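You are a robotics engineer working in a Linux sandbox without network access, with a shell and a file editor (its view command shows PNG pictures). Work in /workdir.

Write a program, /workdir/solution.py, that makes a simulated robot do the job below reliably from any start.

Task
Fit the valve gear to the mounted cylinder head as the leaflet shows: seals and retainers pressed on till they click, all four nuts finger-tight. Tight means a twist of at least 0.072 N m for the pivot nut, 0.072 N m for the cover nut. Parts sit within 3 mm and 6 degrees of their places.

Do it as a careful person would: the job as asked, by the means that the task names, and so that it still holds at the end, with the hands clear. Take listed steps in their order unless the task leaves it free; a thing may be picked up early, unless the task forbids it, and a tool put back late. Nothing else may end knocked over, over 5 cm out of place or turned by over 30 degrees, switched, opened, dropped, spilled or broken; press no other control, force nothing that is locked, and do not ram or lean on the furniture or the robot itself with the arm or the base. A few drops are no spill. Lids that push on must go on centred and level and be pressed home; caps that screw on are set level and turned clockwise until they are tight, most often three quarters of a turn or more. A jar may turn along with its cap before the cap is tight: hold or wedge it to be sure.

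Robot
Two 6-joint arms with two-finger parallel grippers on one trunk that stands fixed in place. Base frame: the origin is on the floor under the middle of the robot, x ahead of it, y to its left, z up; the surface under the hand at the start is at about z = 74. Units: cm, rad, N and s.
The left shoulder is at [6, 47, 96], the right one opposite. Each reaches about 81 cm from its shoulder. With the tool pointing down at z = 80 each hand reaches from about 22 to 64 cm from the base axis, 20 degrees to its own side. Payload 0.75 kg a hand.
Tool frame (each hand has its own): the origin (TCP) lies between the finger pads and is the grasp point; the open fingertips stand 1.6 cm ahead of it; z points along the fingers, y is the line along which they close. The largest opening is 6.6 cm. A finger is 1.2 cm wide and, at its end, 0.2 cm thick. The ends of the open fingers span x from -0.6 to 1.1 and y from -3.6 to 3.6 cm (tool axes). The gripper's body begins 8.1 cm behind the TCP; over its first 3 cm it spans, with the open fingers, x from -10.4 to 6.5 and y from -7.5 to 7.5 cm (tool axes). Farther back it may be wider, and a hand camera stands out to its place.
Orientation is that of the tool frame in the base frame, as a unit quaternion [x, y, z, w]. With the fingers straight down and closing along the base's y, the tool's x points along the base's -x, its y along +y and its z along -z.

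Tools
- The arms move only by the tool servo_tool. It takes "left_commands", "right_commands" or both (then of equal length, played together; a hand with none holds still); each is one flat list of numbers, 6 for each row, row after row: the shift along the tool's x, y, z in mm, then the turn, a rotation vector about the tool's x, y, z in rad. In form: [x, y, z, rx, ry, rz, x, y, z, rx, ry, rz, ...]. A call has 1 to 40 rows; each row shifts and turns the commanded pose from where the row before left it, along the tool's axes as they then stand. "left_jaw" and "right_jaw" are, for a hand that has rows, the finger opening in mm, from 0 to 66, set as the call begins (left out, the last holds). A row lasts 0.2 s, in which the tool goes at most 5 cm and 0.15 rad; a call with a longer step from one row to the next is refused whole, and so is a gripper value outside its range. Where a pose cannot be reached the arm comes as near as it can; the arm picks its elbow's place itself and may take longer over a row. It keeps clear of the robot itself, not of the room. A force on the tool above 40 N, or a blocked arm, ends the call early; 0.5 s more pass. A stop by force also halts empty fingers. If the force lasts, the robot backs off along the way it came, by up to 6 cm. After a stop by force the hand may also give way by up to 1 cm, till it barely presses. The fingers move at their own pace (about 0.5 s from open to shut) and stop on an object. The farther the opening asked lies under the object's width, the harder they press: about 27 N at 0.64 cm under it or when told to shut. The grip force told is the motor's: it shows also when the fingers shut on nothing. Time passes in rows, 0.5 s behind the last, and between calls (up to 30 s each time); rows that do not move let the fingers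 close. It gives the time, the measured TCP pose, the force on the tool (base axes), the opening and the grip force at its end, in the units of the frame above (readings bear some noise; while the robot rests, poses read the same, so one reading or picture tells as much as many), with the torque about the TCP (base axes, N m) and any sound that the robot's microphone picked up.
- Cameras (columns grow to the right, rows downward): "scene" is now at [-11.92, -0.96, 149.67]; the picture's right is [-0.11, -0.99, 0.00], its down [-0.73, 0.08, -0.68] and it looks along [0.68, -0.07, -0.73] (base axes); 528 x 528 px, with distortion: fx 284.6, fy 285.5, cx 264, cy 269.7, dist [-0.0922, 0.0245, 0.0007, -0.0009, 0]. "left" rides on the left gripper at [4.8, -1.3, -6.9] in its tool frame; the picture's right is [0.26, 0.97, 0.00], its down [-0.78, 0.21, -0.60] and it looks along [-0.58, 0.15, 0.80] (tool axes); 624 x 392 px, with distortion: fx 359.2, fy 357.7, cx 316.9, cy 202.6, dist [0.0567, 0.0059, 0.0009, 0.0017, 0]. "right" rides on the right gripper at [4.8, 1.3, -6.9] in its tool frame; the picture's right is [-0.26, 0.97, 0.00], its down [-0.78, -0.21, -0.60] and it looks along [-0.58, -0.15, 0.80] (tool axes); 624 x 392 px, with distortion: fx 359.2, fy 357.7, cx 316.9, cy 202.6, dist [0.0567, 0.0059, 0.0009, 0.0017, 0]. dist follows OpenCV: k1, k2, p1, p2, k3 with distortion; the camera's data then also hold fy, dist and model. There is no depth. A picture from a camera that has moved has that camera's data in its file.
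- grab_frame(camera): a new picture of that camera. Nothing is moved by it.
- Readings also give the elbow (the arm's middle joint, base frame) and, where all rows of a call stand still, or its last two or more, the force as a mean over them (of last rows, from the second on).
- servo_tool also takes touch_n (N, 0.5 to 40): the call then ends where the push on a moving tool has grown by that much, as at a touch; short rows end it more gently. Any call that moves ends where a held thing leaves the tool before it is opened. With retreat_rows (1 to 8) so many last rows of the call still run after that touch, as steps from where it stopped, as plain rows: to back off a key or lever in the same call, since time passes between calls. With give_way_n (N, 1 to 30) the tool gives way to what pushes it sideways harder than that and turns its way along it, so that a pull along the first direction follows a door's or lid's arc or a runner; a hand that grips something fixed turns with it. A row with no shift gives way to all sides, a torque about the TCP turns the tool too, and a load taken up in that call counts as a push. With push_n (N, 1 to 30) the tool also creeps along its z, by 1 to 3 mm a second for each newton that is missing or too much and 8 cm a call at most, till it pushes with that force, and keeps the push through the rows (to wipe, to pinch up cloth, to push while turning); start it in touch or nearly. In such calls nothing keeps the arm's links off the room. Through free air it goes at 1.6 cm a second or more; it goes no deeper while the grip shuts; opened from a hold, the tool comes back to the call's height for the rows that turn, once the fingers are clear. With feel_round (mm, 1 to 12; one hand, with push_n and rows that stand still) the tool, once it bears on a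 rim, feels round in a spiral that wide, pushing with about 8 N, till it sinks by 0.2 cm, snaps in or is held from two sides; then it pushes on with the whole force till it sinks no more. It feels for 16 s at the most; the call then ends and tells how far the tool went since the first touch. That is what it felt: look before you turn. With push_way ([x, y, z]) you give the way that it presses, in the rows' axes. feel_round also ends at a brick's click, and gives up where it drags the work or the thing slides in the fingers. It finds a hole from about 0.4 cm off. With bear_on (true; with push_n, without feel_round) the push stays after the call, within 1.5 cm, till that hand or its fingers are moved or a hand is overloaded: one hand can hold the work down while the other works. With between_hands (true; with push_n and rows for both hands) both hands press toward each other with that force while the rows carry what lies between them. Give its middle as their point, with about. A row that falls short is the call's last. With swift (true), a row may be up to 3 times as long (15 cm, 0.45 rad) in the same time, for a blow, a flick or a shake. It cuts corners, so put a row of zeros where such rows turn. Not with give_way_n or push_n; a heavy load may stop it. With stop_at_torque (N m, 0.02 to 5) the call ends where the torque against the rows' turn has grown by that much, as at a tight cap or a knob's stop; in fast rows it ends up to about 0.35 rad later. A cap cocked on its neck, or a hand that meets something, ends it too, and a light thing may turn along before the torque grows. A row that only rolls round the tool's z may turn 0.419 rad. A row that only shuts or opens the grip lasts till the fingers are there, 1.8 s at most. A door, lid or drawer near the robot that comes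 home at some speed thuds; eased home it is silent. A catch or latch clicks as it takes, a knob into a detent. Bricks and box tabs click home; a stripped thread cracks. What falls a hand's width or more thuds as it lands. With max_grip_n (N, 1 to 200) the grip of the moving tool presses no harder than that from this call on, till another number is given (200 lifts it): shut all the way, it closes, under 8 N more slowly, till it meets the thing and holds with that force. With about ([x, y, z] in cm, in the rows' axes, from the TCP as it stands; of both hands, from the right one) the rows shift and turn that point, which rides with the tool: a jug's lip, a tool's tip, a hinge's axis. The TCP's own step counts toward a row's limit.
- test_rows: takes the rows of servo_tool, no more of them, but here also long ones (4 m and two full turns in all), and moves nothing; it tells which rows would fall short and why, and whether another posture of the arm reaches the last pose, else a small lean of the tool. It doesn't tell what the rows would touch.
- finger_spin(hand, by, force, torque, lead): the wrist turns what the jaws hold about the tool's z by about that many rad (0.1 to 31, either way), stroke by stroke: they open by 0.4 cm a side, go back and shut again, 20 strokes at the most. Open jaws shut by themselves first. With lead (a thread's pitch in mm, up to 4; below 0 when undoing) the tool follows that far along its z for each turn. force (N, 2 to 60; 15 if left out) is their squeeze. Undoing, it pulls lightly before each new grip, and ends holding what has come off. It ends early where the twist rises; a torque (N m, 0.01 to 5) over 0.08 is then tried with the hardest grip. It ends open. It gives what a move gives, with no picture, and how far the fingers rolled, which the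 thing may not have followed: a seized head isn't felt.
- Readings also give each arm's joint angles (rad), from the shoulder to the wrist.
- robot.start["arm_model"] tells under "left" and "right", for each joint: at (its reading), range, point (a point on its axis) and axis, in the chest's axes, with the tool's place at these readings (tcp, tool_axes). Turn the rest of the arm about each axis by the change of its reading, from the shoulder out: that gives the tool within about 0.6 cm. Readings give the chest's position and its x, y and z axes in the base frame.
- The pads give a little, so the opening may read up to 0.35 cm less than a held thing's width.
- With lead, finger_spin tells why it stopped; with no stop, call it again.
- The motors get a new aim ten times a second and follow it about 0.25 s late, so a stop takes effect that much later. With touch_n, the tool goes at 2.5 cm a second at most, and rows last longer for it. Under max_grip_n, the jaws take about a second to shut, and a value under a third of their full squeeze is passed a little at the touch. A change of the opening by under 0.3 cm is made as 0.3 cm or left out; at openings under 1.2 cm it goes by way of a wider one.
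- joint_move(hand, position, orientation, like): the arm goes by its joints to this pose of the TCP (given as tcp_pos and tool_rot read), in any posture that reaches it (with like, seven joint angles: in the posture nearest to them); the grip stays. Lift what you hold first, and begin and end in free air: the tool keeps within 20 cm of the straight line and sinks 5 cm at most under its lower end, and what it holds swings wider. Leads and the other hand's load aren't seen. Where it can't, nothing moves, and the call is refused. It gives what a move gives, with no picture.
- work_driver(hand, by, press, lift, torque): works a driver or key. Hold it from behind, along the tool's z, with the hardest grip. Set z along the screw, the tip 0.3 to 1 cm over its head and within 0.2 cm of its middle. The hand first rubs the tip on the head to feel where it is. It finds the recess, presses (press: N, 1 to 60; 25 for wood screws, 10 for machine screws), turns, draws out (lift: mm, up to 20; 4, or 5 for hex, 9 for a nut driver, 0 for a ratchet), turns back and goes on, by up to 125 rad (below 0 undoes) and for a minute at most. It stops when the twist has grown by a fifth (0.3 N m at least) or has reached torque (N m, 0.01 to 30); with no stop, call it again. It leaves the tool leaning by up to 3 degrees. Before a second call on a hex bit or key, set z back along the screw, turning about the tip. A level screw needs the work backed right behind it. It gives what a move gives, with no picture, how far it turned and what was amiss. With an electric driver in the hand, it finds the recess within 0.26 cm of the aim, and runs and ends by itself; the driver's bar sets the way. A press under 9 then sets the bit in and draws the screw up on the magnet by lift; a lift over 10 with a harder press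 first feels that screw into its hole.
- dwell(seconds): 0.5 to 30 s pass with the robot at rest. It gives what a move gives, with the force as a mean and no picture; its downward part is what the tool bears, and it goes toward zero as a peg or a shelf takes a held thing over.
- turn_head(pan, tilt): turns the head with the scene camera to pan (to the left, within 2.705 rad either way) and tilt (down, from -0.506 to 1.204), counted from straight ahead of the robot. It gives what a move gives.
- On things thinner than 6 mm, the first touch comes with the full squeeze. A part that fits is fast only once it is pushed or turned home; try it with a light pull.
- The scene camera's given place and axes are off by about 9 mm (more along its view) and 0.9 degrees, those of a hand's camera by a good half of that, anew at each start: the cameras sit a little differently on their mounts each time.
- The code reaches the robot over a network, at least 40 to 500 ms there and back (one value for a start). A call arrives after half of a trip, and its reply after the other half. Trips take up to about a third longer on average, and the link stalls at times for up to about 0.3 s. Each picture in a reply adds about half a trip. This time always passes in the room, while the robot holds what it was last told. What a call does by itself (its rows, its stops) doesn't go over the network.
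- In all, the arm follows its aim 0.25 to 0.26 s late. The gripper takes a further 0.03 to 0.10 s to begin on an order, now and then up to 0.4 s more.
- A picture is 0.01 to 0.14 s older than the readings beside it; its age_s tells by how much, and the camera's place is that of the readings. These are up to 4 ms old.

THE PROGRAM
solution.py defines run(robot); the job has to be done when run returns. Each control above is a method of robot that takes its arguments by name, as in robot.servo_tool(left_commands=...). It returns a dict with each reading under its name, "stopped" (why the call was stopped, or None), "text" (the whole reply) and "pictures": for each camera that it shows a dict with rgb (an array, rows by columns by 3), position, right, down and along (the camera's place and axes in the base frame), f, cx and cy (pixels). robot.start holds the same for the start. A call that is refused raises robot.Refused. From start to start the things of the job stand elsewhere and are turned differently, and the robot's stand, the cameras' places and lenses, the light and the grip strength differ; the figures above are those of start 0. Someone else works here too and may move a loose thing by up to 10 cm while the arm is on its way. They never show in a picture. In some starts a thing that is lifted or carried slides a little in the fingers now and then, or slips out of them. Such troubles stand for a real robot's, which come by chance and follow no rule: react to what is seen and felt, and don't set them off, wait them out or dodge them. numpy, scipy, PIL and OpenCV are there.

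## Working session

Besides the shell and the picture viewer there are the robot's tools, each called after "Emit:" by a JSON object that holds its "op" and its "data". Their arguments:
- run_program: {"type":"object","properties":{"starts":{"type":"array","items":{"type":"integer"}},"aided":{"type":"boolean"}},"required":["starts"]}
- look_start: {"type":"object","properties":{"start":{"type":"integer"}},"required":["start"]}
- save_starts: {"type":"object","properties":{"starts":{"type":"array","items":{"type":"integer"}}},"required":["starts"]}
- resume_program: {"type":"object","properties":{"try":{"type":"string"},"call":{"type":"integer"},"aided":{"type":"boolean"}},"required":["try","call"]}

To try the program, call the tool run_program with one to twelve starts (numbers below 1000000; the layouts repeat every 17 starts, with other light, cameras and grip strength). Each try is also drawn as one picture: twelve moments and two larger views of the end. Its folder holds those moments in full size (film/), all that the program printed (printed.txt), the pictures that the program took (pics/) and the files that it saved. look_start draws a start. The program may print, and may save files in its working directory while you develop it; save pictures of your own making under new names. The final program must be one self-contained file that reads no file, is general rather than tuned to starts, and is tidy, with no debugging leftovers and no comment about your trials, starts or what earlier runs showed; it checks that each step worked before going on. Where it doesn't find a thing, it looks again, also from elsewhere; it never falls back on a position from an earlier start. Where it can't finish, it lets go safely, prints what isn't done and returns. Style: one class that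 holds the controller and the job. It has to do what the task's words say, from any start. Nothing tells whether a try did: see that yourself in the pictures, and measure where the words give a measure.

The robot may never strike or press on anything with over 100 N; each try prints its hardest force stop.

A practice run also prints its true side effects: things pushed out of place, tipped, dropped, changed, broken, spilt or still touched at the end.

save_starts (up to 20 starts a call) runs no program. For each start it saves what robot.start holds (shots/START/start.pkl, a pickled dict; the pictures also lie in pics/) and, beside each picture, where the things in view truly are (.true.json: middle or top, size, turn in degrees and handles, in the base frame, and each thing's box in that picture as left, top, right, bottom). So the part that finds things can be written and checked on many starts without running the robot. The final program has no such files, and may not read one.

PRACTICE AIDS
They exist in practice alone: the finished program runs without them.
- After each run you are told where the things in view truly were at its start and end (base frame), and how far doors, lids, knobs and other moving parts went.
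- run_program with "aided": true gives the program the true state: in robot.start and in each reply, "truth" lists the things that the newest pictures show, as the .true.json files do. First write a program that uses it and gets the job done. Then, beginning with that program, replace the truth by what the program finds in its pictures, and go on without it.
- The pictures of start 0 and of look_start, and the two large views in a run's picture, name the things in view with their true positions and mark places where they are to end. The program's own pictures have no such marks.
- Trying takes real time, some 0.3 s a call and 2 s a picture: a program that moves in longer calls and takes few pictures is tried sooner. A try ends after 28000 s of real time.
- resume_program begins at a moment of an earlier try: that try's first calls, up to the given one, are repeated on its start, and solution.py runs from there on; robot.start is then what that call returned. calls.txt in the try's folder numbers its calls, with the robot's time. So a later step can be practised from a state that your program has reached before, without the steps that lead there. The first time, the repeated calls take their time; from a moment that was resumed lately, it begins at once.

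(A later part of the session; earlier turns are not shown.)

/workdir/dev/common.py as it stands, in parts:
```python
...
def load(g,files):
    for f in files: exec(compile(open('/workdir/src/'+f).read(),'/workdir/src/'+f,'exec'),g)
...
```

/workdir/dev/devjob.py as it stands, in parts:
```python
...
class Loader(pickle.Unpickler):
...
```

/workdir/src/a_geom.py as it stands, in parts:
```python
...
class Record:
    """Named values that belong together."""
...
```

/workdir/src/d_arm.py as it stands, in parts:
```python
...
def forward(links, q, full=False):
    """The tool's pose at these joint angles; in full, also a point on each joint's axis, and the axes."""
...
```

```bash
cd /workdir; for s in 11 27 19; do echo == $s; grep -v "  v[0-9]\|finds\|explored\|CHECKP\|fingers \[" runs/033_start$s/log.txt | sed 's/np.float64//g; s/  */ /g' | cut -c1-215 | grep -v "gripped\|THINGS\|rod in st\|over \|past \|down \|shove opt\| head \[\| belief" | head -70; done
```

```text
== 11
252 #79 DROP retainer 2.4
272 #88 examined retainer [30.86 -2.49 74.45] [1.03 0.96 0.98 0.97] [0.66 0.65 0.67 0.64] 0.0 TRUE [-14.1 -4.6 0. ] yaw -113 tilt 0
290 #99 !! servo_tool ['stopped in row 5 (right hand): the held thing left the tool; the commanded pose is now the measured one']
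292 #99 TROUBLE the rocker has left the fingers
316 #108 examined rocker [ 35.16 -14.03 74.5 ] [1.03 1.18 1.04 1.2 ] [0.71 0.65 0.8 0.7 ] [0.65 0.47 0.75 0.64] [0.81 0.53 0.81 0.52] 0.0 TRUE [ -9.7 -16.3 0. ] yaw 180 tilt 0
340 #119 DROP rocker 2.67
368 #129 examined rocker [36.38 14.87 74.5 ] [1.01 1.18 1.04 1.25] [0.62 0.5 0.66 0.57] [0.63 0.53 0.64 0.59] [0.81 0.55 0.92 0.65] 0.0 TRUE [-8.5 12.5 0. ] yaw -116 tilt 0
401 #143 DROP pivot nut 3.59
419 #152 examined pivot nut [ 38.83 -12.48 74.7 ] [0.65 0.55 0.65 0.57] [0.82 0.66 0.83 0.67] 90.0 TRUE [ -6.1 -14.7 -0.3] yaw 150 tilt 90
419 #152 PLAN pivot nut [ 39.17 -11.94] right t80 B c1.7 at[-0. -0.5] h-119>0 RIGHT
428 #155 TROUBLE the pivot nut is no longer where it was
447 #162 examined pivot nut [ 38.8 -12.42 74.7 ] [0.59 0.53 0.56 0.48] [0.69 0.58 0.68 0.62] 90.0 TRUE [ -6.1 -14.7 -0.3] yaw 150 tilt 90
447 #162 PLAN pivot nut [ 38.98 -11.88] right t80 B c1.7 at[-0. -0.5] h-117>0 RIGHT
451 #164 TROUBLE the pivot nut is no longer where it was
469 #171 examined pivot nut [ 38.86 -12.47 74.7 ] [0.59 0.54 0.58 0.51] [0.73 0.61 0.68 0.61] 90.0 TRUE [ -6.1 -14.7 -0.3] yaw 150 tilt 90
469 #171 PLAN pivot nut [ 39.01 -11.89] right t80 A c1.7 at[-0. -0.5] h-115>0 RIGHT
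480 #175 TROUBLE the pivot nut is no longer where it was
501 #183 examined pivot nut [ 38.56 -12.31 74.7 ] [0.56 0.5 0.61 0.54] [0.76 0.65 0.68 0.61] 90.0 TRUE [ -6.1 -14.7 -0.3] yaw 150 tilt 90
501 #183 PLAN pivot nut [ 38.53 -13.03] right t100 A c1.8 at[ 0. -0.5] h56>0 RIGHT
504 #185 TROUBLE the pivot nut is no longer where it was
522 #192 examined pivot nut [ 38.63 -12.35 74.7 ] [0.58 0.52 0.61 0.55] [0.66 0.6 0.67 0.6 ] None TRUE [ -6.1 -14.7 -0.3] yaw 150 tilt 90
602 #225 examined pivot nut [ 38.94 -12.35 74.7 ] [0.55 0.5 0.58 0.53] [0.76 0.66 0.65 0.58] 90.0 TRUE [ -6. -14.6 -0.3] yaw 149 tilt 90
618 #235 DROP plate 3.48
641 #244 examined plate [ 29.32 -10.8 74.78] [0.98 0.84 1.01 0.83] [0.81 0.43 0.63 0.27] [0.41 0.14 0.56 0.21] [0.4 0.13 0.5 0.18] 0.0 TRUE [-15.1 -12.11 0. ] yaw -117 tilt 0
664 #255 DROP rod 4.55
684 #264 examined rod [32.1 11.26 74.3 ] [0.77 0.56 0.68 0.54] 90.0 TRUE [-12.8 9.1 -0.1] yaw -82 tilt 90
684 #264 PLAN rod [31.12 16.65] left t60 B c5.1 at[0. 0.] h99>0 
756 #297 DROP rocker 4.58
779 #306 examined rocker [33.68 4.43 74.5 ] [1.03 1.06 1.11 1.13] [0.67 0.55 0.57 0.37] [0.63 0.62 0.56 0.43] [0.66 0.45 0.93 0.71] 0.0 TRUE [-11.1 2.2 0. ] yaw 119 tilt 0
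800 #316 DROP retainer 3.97
822 #325 examined retainer [30.91 -5.36 74.45] [1.03 0.77 0.9 0.63] [0.85 0.85 0.99 0.95] 180.0 TRUE [-14.3 -4.8 3.5] yaw 136 tilt 46
822 #325 PLAN retainer [31.43 -5.6 ] left t145 B c11.5 at[0.2 0.1] h150>0 RIGHT
836 #327 TROUBLE the retainer lies otherwise than it seemed from afar
840 #329 PLAN retainer [31.05 -5.6 ] right t135 B c11.0 at[ 0. -0.4] h-90>0 RIGHT
916 #358 examined retainer [40.56 45.3 74.45] [0.5 0.3 0.51 0.36] [0.37 0.28 0.37 0.35] None TRUE [-14.6 -4.6 -0.4] yaw -100 tilt 90
968 #379 examined retainer [30.18 -1.9 74.45] [0.86 0.61 0.47 0.31] [0.47 0.46 0.52 0.5 ] 0.0 TRUE [-14.6 -4.6 -0.4] yaw -100 tilt 90
1166 #452 DROP seal 4.62
1186 #461 examined seal [30.03 -3.35 74.64] [0.71 0.6 0.57 0.48] [0.91 0.86 0.92 0.83] 90.0 TRUE [-14.8 -5.5 -0.3] yaw 93 tilt 90
1212 #469 examined retainer [27.15 -1.56 74.45] [0.67 0.43 0.41 0.23] [0.51 0.45 0.46 0.41] None TRUE [-17.4 -4.1 -0.4] yaw 80 tilt 90
1239 #478 examined retainer [39.86 45.66 74.45] [0.49 0.35 0.44 0.3 ] [0.37 0.35 0.18 0.17] None TRUE [-17.4 -4.1 -0.4] yaw 80 tilt 90
1244 #480 PLAN seal [29.75 -3.34] right t70 A c1.3 at[ 0. -0.4] h81>0 RIGHT
1257 #483 TROUBLE the seal lies otherwise than it seemed from afar
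1259 #484 PLAN seal [30.17 -3.72] right t70 A c1.3 at[-0. -0.4] h94>0 RIGHT
1307 #511 examined seal [ 37.31 -18.85 74.45] [0.87 0.78 0.91 0.83] [0.79 0.71 0.81 0.72] 90.0 TRUE [ -7.6 -21.1 0. ] yaw 150 tilt 180
1338 #519 examined retainer [28.38 -0.08 74.45] [0.99 0.74 0.98 0.75] [0.8 0.8 0.94 0.9 ] 0.0 TRUE [-16.6 -2.2 0. ] yaw -20 tilt 180
1338 #519 PLAN seal [ 37.27 -18.9 ] right t125 A c1.0 at[ 0. -0.3] h-175>0 RIGHT
1350 #523 TROUBLE the seal is no longer where it was
1372 #531 examined seal [ 37.37 -18.85 74.45] [0.92 0.85 0.92 0.82] [0.81 0.71 0.81 0.7 ] 0.0 TRUE [ -7.6 -21.1 0. ] yaw 150 tilt 180
1396 #542 DROP spring 4.82
1406 #548 !! servo_tool ["left hand out of reach, approached as far as the arm can: row 10 (row 10: the arm would meet the robot's body; short by 0.3 cm and 0.07 rad)"]
1415 #551 examined spring [23.66 4.64 75.12] [0.77 0.4 0.54 0.33] [0.85 0.39 0.8 0.27] 90.0 TRUE [-21.1 2.6 -0.4] yaw -117 tilt 90
1415 #551 PLAN spring [24.52 5.73] left t130 A c1.7 at[-0. -0.4] h-118>0 RIGHT
1415 #552 !! servo_tool ["left hand out of reach, approached as far as the arm can: row 5 (row 5: the arm would meet the robot's body; short by 0.5 cm and 0.07 rad)"]
1420 #553 TROUBLE the spring lies otherwise than it seemed from afar
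1422 #555 !! servo_tool ["left hand out of reach, approached as far as the arm can: row 13 (row 13: the arm would meet the robot's body; short by 0.6 cm and 0.14 rad)"]
1425 #555 PLAN spring [24.39 6.01] left t134 A c1.7 at[ 0. -0.4] h-117>0 RIGHT
1425 #556 !! servo_tool ["left hand out of reach, approached as far as the arm can: row 1 (row 1: the arm would meet the robot's body; short by 0.4 cm and 0.105 rad)"]
1429 #557 !! servo_tool ["left hand out of reach, approached as far as the arm can: row 1 (row 1: the arm would meet the robot's body; short by 3.0 cm and 0.14 rad)"]
1430 #558 TROUBLE the spring lies otherwise than it seemed from afar
1437 #560 PLAN spring [24.39 6.01] left t134 A c1.7 at[ 0. -0.4] h-117>0 RIGHT
1437 #561 !! servo_tool ['left hand out of reach, approached as far as the arm can: row 23 (row 23: joint 6 at its end (1 is at the shoulder); short by 0.9 cm and 0.035 rad)']
1445 #562 TROUBLE the spring lies otherwise than it seemed from afar
1447 #563 PLAN spring [24.39 6.01] left t134 A c1.7 at[ 0. -0.4] h-117>0 RIGHT
1447 #564 !! servo_tool ['left hand out of reach, approached as far as the arm can: row 2 (row 2: joint 6 at its end (1 is at the shoulder); short by 2.0 cm and 0.14 rad)']
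1450 #565 !! servo_tool ['left hand out of reach, approached as far as the arm can: row 4 (row 4: joint 6 at its end (1 is at the shoulder); short by 1.1 cm and 0.052 rad)']
1452 #566 TROUBLE the spring lies otherwise than it seemed from afar
1454 #567 PLAN spring [24.39 6.01] left t134 A c1.7 at[ 0. -0.4] h-117>0 RIGHT
1454 #568 !! servo_tool ['left hand out of reach, approached as far as the arm can: row 1 (row 1: joint 6 at its end (1 is at the shoulder); short by 1.9 cm and 0.122 rad)']
1457 #569 !! servo_tool ["left hand out of reach, approached as far as the arm can: row 1 (row 1: the arm would meet the robot's body; short by 1.2 cm and 0.07 rad)"]
1458 #570 TROUBLE the spring lies otherwise than it seemed from afar
== 27
226 #69 DROP retainer 3.11
246 #78 examined retainer [31.81 -0.43 74.45] [0.84 0.76 0.85 0.79] [0.51 0.5 0.55 0.55] 0.0 TRUE [-22.5 7.8 0. ] yaw 48 tilt 0
270 #89 DROP rocker 3.15
291 #98 examined rocker [44. 1.27 74.5 ] [1.02 1.17 1.16 1.16] [0.74 0.68 0.61 0.45] [0.65 0.45 0.66 0.55] [0.78 0.51 0.87 0.67] 0.0 TRUE [-10.4 9.4 0. ] yaw 168 tilt 0
319 #109 DROP pivot nut 4.42
336 #118 examined pivot nut [35.59 7.52 74.6 ] [0.99 0.94 1.05 1. ] [0.69 0.63 0.68 0.63] 0.0 TRUE [-17.2 13.1 4.1] yaw -130 tilt 51
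408 #150 DROP plate 2.59
432 #159 examined plate [ 38.71 -14.64 74.77] [0.91 0.74 0.84 0.67] [0.63 0.29 0.6 0.29] [0.42 0.12 0.42 0.15] [0.33 0.11 0.44 0.16] 0.0 TRUE [ -4.87 -33.69 0. ] yaw -16 tilt 0
443 #164 TROUBLE the rod is no longer where it was
488 #180 DROP rod 3.79
515 #190 examined rod [42.37 -4.98 74.3 ] [0.78 0.63 0.31 0.27] 90.0 TRUE [-12.2 3. -0.1] yaw -17 tilt 90
515 #190 PLAN rod [47.62 -6.39] right t65 B c7.0 at[0. 0.] h173>0 
529 #193 TROUBLE the rod is no longer where it was
545 #200 examined rod [42.32 -5.02 74.3 ] [0.95 0.67 0.65 0.51] 90.0 TRUE [-12.2 3. -0.1] yaw -17 tilt 90
545 #200 PLAN rod [36.94 -3.73] left t75 B c12.6 at[0. 0.] h170>0 
558 #203 TROUBLE the rod lies otherwise than it seemed from afar
561 #204 PLAN rod [37.29 -3.88] left t75 B c13.7 at[0. 0.] h173>0 
570 #208 TROUBLE the rod is no longer where it was
589 #216 examined rod [42.1 -5.25 74.3 ] [0.82 0.65 0.27 0.23] 90.0 TRUE [-12.2 3. -0.1] yaw -17 tilt 90
589 #216 PLAN rod [47.59 -6.44] left t75 B c12.5 at[0. 0.] h172>0 
600 #220 TROUBLE the rod is no longer where it was
625 #229 examined rod [44.19 -5.88 74.3 ] [0.73 0.56 1.02 0.71] 90.0 TRUE [-12.2 3. -0.1] yaw -17 tilt 90
625 #229 PLAN rod [37.18 -3.65] left t70 B c13.5 at[0. 0.] h175>0 
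651 #244 TROUBLE the fingers missed the rod
670 #252 examined rod [42.02 -6.03 74.3 ] [0.81 0.6 0.66 0.5 ] 90.0 TRUE [-12.2 3. -0.1] yaw -17 tilt 90
687 #258 examined rod [41.95 -6.15 74.3 ] [0.74 0.54 0.6 0.41] 90.0 TRUE [-12.2 3. -0.1] yaw -17 tilt 90
706 #266 examined rod [41.98 -6.38 74.3 ] [0.84 0.62 0.63 0.43] 90.0 TRUE [-12.2 3. -0.1] yaw -17 tilt 90
732 #275 examined rod [41.95 -6.1 74.3 ] [0.92 0.66 0.87 0.65] 90.0 TRUE [-12.5 1.9 -0.1] yaw -21 tilt 90
749 #285 DROP rocker 2.67
777 #295 examined rocker [35.84 20.2 74.5 ] [0.89 0.94 1. 1.04] [0.68 0.55 0.68 0.55] [0.7 0.63 0.64 0.46] [0.73 0.48 0.73 0.56] 0.0 TRUE [-18.5 28.3 0. ] yaw -52 tilt 0
803 #303 examined rod [42.01 -6.04 74.3 ] [0.76 0.57 0.79 0.59] 90.0 TRUE [-12.5 1.9 -0.1] yaw -21 tilt 90
841 #319 DROP retainer 2.51
863 #328 examined retainer [32.44 -1.4 74.45] [0.98 0.95 1. 0.95] [0.56 0.56 0.62 0.61] 0.0 TRUE [-22. 6.7 0. ] yaw -51 tilt 0
878 #334 examined rod [42.09 -6.13 74.3 ] [0.74 0.57 0.59 0.4 ] 90.0 TRUE [-12.5 1.9 -0.1] yaw -21 tilt 90
907 #342 examined rod [41.91 -6.41 74.3 ] [0.85 0.6 0.67 0.49] 90.0 TRUE [-12.5 1.9 -0.1] yaw -21 tilt 90
1078 #420 DROP seal 3.76
1098 #429 examined seal [34.14 3.09 74.45] [0.91 0.83 0.87 0.83] [0.75 0.66 0.7 0.62] 0.0 TRUE [-20.3 11.2 0. ] yaw 42 tilt 180
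1118 #439 DROP spring 3.85
1138 #448 examined spring [32.09 -9.58 75.5 ] [0.96 0.51 0.92 0.52] [0.84 0.48 0.76 0.35] 0.0 TRUE [-22.4 -1.4 0. ] yaw -179 tilt 0
1143 #450 FINISHED
1143 #450 cpu 206.23
== 19
217 #71 DROP retainer 4.45
235 #80 examined retainer [36.22 -6.12 74.45] [0.77 0.76 0.17 0.17] [0.28 0.28 0.1 0.1 ] 0.0 TRUE [-18.5 -8. 0. ] yaw -152 tilt 0
255 #90 DROP rocker 3.96
284 #100 examined rocker [37.88 3.7 74.5 ] [1.11 1.07 1.09 1.1 ] [0.63 0.48 0.64 0.42] [0.64 0.5 0.79 0.57] [0.7 0.6 0.82 0.5 ] 0.0 TRUE [-16.7 1.8 0. ] yaw -156 tilt 0
304 #110 DROP pivot nut 2.22
331 #120 examined pivot nut [40.94 -0.05 74.7 ] [0.57 0.48 0.59 0.51] [0.64 0.54 0.68 0.57] 90.0 TRUE [-13.7 -2. -0.3] yaw 32 tilt 90
331 #120 PLAN pivot nut [40.62 0.48] left t110 A c1.4 at[ 0. -0.5] h-58>0 RIGHT
336 #124 TROUBLE the pivot nut is no longer where it was
355 #132 examined pivot nut [40.86 -0.09 74.7 ] [0.57 0.5 0.7 0.59] [0.69 0.58 0.78 0.72] 90.0 TRUE [-13.7 -2. -0.3] yaw 32 tilt 90
355 #132 PLAN pivot nut [40.67 0.37] left t110 A c1.4 at[ 0. -0.5] h-54>0 RIGHT
360 #136 TROUBLE the pivot nut is no longer where it was
377 #144 examined pivot nut [40.93 -0.13 74.7 ] [0.59 0.52 0.7 0.58] [0.68 0.57 0.78 0.72] 90.0 TRUE [-13.7 -2. -0.3] yaw 32 tilt 90
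377 #144 PLAN pivot nut [40.66 0.34] left t110 A c1.4 at[ 0. -0.5] h-54>0 RIGHT
382 #148 TROUBLE the pivot nut is no longer where it was
399 #156 examined pivot nut [40.9 -0.05 74.7 ] [0.57 0.51 0.71 0.6 ] [0.68 0.57 0.76 0.7 ] 90.0 TRUE [-13.7 -2. -0.3] yaw 32 tilt 90
399 #156 PLAN pivot nut [40.66 0.35] left t110 A c1.4 at[ 0. -0.5] h-54>0 RIGHT
404 #160 TROUBLE the pivot nut is no longer where it was
419 #168 examined pivot nut [40.98 -0.06 74.7 ] [0.56 0.49 0.6 0.53] [0.64 0.54 0.68 0.57] 90.0 TRUE [-13.7 -2. -0.3] yaw 32 tilt 90
419 #168 PLAN pivot nut [41.37 -0.41] left t70 B c1.5 at[ 0. -0.5] h135>0 RIGHT
426 #172 TROUBLE the pivot nut is no longer where it was
444 #180 examined pivot nut [40.94 -0.03 74.7 ] [0.55 0.47 0.73 0.63] [0.64 0.54 0.72 0.66] 0.0 TRUE [-13.7 -2. -0.3] yaw 32 tilt 90
502 #211 DROP plate 4.54
524 #220 examined plate [ 33.83 -14.17 74.77] [0.98 0.77 0.96 0.79] [0.6 0.24 0.77 0.4 ] [0.44 0.1 0.36 0.09] [0.46 0.13 0.42 0.15] 0.0 TRUE [-21.6 -15.24 0. ] yaw -51 tilt 0
550 #231 DROP rod 4.78
550 #232 !! servo_tool ['heard: thud']
618 #256 DROP rocker 3.66
638 #265 examined rocker [33.06 -7.45 74.5 ] [0.81 0.58 0.76 0.47] [0.61 0.44 0.48 0.25] [0.56 0.22 0.53 0.4 ] [0.65 0.61 0.68 0.72] 0.0 TRUE [-21.5 -9.2 -0.3] yaw -127 tilt 177
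689 #286 DROP retainer 2.85
709 #295 examined retainer [34.54 0.8 74.45] [0.96 0.9 0.97 0.94] [0.65 0.64 0.61 0.61] 0.0 TRUE [-20. -1. 0.] yaw 153 tilt 0
783 #320 !! servo_tool ["left hand out of reach, approached as far as the arm can: row 24 (row 24: the arm would meet the robot's body; short by 0.2 cm and 0.07 rad)"]
788 #321 !! servo_tool ["left hand out of reach, approached as far as the arm can: row 1 (row 1: the arm would meet the robot's body; short by 1.3 cm and 0.14 rad)"]
789 #323 !! servo_tool ['left hand out of reach, approached as far as the arm can: row 13 (row 13: joint 4 at its end (1 is at the shoulder); short by 0.7 cm and 0.157 rad)']
795 #325 !! servo_tool ['left hand out of reach, approached as far as the arm can: row 1 (row 1: joint 4 at its end (1 is at the shoulder); short by 0.4 cm and 0.105 rad)']
796 #327 !! servo_tool ['left hand out of reach, approached as far as the arm can: row 1 (row 1: joint 4 at its end (1 is at the shoulder); short by 0.1 cm and 0.07 rad)']
800 #330 !! servo_tool ['left hand out of reach, approached as far as the arm can: row 1 (row 1: joint 4 at its end (1 is at the shoulder); short by 0.3 cm and 0.105 rad)']
803 #332 examined pivot nut [40.73 -0.06 74.7 ] [0.58 0.54 0.46 0.41] [0.77 0.7 0.51 0.44] 90.0 TRUE [-13.7 -2. -0.3] yaw 32 tilt 90
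803 #333 !! servo_tool ['left hand out of reach, approached as far as the arm can: row 3 (row 3: joint 4 at its end (1 is at the shoulder); short by 0.9 cm and 0.157 rad)']
804 #335 !! servo_tool ['left hand out of reach, approached as far as the arm can: row 1 (row 1: joint 4 at its end (1 is at the shoulder); short by 0.7 cm and 0.105 rad)']
809 #338 !! servo_tool ['stopped in row 15 (left hand): the force on the tool passed its limit at 56 N (the readings are from after the stop); the commanded pose is now the measured one']
816 #338 TROUBLE the arm was stopped on its way
845 #354 DROP seal 3.23
864 #363 examined seal [36.89 13.32 74.45] [0.81 0.73 0.95 0.82] [0.69 0.59 0.8 0.69] 0.0 TRUE [-17.6 11.5 0. ] yaw 45 tilt 0
918 #383 DROP spring 2.42
936 #392 examined spring [40.36 7.78 75.12] [0.6 0.27 0.59 0.27] [0.88 0.41 0.85 0.38] 90.0 TRUE [-14.4 6.1 -0.3] yaw -9 tilt 90
972 #402 PLAN spring [42.33 7.16] left t70 A c1.2 at[ 0. -0.5] h170>0 RIGHT
1018 #424 examined spring [40.98 13.75 75.5 ] [0.87 0.42 1.06 0.57] [0.51 0.28 0.87 0.49] 0.0 TRUE [-13.5 12. 0. ] yaw -140 tilt 0
1040 #432 examined rod [29.94 5.62 74.3 ] [0.15 0.15 0.32 0.27] None TRUE [-36.1 -3.1 -69.5] yaw 59 tilt 90
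1068 #440 FINISHED
1068 #440 cpu 212.76
```

```bash
cd /workdir; cat > dev/t.py <<'E'
exec(open('/workdir/dev/devjob.py').read())
def moves(run):
    f=open('/workdir/runs/%s/moves.pkl'%run,'rb'); out=[]
    while True:
        try: out.append(Loader(f).load())
        except EOFError: return out
for run,t0,t1 in(('033_start11',1398,1440),('033_start19',775,812)):
    for m in moves(run):
        if t0<m['t1']<t1:
            L=Record(**m['links']); T,P,A=forward(L,m['q1'],True); G=forward(L,m['path'][-1])
            print(int(m['t1']),m['by'],m['ok'],'q1',np.degrees(m['q1']).round(0),'goal',np.degrees(m['path'][-1]).round(0),'tcp',T[:3,3].round(0),'wrist',P[3].round(0),'elbow',P[2].round(0),'z',T[:3,2].round(1),'x',T[:3,0].round(1))
print(np.degrees(L.limits))
E
python dev/t.py; grep -l "robot's body" runs/*/log.txt | tr '\n' ' '
```

```text
1401 f True q1 [-46.  19. 114. -70.  51. 107.] goal [-46.  19. 114. -70.  51. 107.] tcp [25.  6. 89.] wrist [ 32.  20. 101.] elbow [ 17.  36. 122.] z [-0.3 -0.7 -0.6] x [ 0.1  0.6 -0.8]
1405 travel True q1 [-85.   8. 118.  61.  55.  66.] goal [-86.   8. 118.  61.  55.  67.] tcp [23. 10. 94.] wrist [  9.  13. 107.] elbow [  7.  37. 125.] z [ 0.7 -0.2 -0.7] x [ 0.7 -0.1  0.8]
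1411 travel True q1 [-70.  11. 121.  11.  39.  57.] goal [-59.  13. 124. -25.  27.  50.] tcp [21. 13. 85.] wrist [ 18.  15. 104.] elbow [ 10.  36. 124.] z [ 0.2 -0.1 -1. ] x [0.7 0.7 0. ]
1415 travel True q1 [-69.  28.  94.   7.  65. 104.] goal [-49.  27. 101. -26.  54. 100.] tcp [24.  8. 84.] wrist [ 22.   5. 104.] elbow [ 13.  29. 120.] z [ 0.1  0.1 -1. ] x [1.  0.1 0.1]
1419 travel True q1 [-81.  27. 102.  27.  65. 110.] goal [-47.  27. 114. -64.  43. 119.] tcp [20. 10. 84.] wrist [ 13.   5. 101.] elbow [  9.  29. 120.] z [ 0.4  0.2 -0.9] x [ 0.9 -0.5  0.2]
1425 recover True q1 [-98.  17. 143.  95.  64. 116.] goal [-83.  22.  98.  25.  74. 113.] tcp [19. 15. 87.] wrist [ 2. 22. 95.] elbow [  4.  33. 123.] z [ 0.9 -0.4 -0.4] x [-0.4 -0.9 -0.1]
1429 travel True q1 [-98.  16. 144.  97.  64. 117.] goal [-44.  29. 116. -72.  46. 128.] tcp [19. 15. 88.] wrist [ 3. 23. 95.] elbow [  4.  33. 123.] z [ 0.8 -0.4 -0.4] x [-0.4 -0.9 -0.1]
1436 recover True q1 [-62. -15. 118. -10.  76. 103.] goal [-98.   6. 143.  92.  63. 129.] tcp [ 16.  21. 100.] wrist [ 19.  23. 120.] elbow [  5.  49. 127.] z [-0.1 -0.1 -1. ] x [ 0.9  0.3 -0.2]
776 travel True q1 [ -48.   31.  125. -145.   30.  -57.] goal [ -47.   31.  124. -145.   30.  -56.] tcp [34.  8. 79.] wrist [28. 23. 91.] elbow [ 20.  32. 119.] z [ 0.3 -0.7 -0.6] x [ 0.8 -0.2  0.6]
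782 f True q1 [ -46.   16.  130. -130.   22.  -72.] goal [ -46.   17.  130. -131.   23.  -71.] tcp [33. 11. 85.] wrist [27. 25. 98.] elbow [ 16.  37. 123.] z [ 0.3 -0.7 -0.6] x [ 0.8 -0.2  0.6]
788 travel True q1 [-60.  17. 118. -32.  37.   1.] goal [-73.  18. 107.  65.  51.  73.] tcp [21. 10. 83.] wrist [ 24.  16. 102.] elbow [ 13.  35. 123.] z [-0.2 -0.3 -0.9] x [-0.8  0.6 -0.1]
794 travel True q1 [ -61.   16.  131. -174.   22.   52.] goal [-56.  24. 113.   2.  20.  -1.] tcp [28.  6. 87.] wrist [21. 21. 98.] elbow [ 13.  35. 123.] z [ 0.4 -0.7 -0.6] x [-0.6 -0.7  0.5]
796 travel True q1 [ -61.   16.  131. -175.   22.   50.] goal [-43.  30. 103. -26.  38.  78.] tcp [28.  6. 87.] wrist [21. 21. 98.] elbow [ 13.  35. 123.] z [ 0.4 -0.7 -0.6] x [-0.6 -0.7  0.5]
799 travel True q1 [ -64.   25.  121. -175.   25.   45.] goal [-45.  42.  79. -20.  48.  69.] tcp [28.  0. 86.] wrist [22. 16. 96.] elbow [ 14.  31. 121.] z [ 0.3 -0.8 -0.5] x [-0.5 -0.6  0.6]
802 travel True q1 [ -65.   39.  101. -158.   13.   31.] goal [-61.  38.  87.  18.  37. -40.] tcp [29. -7. 80.] wrist [24.  8. 92.] elbow [ 16.  25. 115.] z [ 0.2 -0.7 -0.6] x [-0.6 -0.6  0.5]
804 travel True q1 [ -65.   40.  102. -175.   20.   33.] goal [-60.  31.  72.   2.  75. -55.] tcp [30. -7. 81.] wrist [24.  9. 92.] elbow [ 16.  25. 115.] z [ 0.3 -0.8 -0.5] x [-0.4 -0.6  0.7]
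809 travel True q1 [ -67.   34.  109. -151.   50.   47.] goal [-50.  21.  93.  39.  51. 104.] tcp [ 22. -10.  91.] wrist [22. 10. 93.] elbow [ 15.  27. 117.] z [ 0.  -1.  -0.1] x [-0.9 -0.1  0.4]
[[-175.  175.]
 [-104.   70.]
 [   2.  178.]
 [-175.  175.]
 [-105.  126.]
 [-175.  175.]]
runs/033_start11/log.txt runs/033_start19/log.txt 
```

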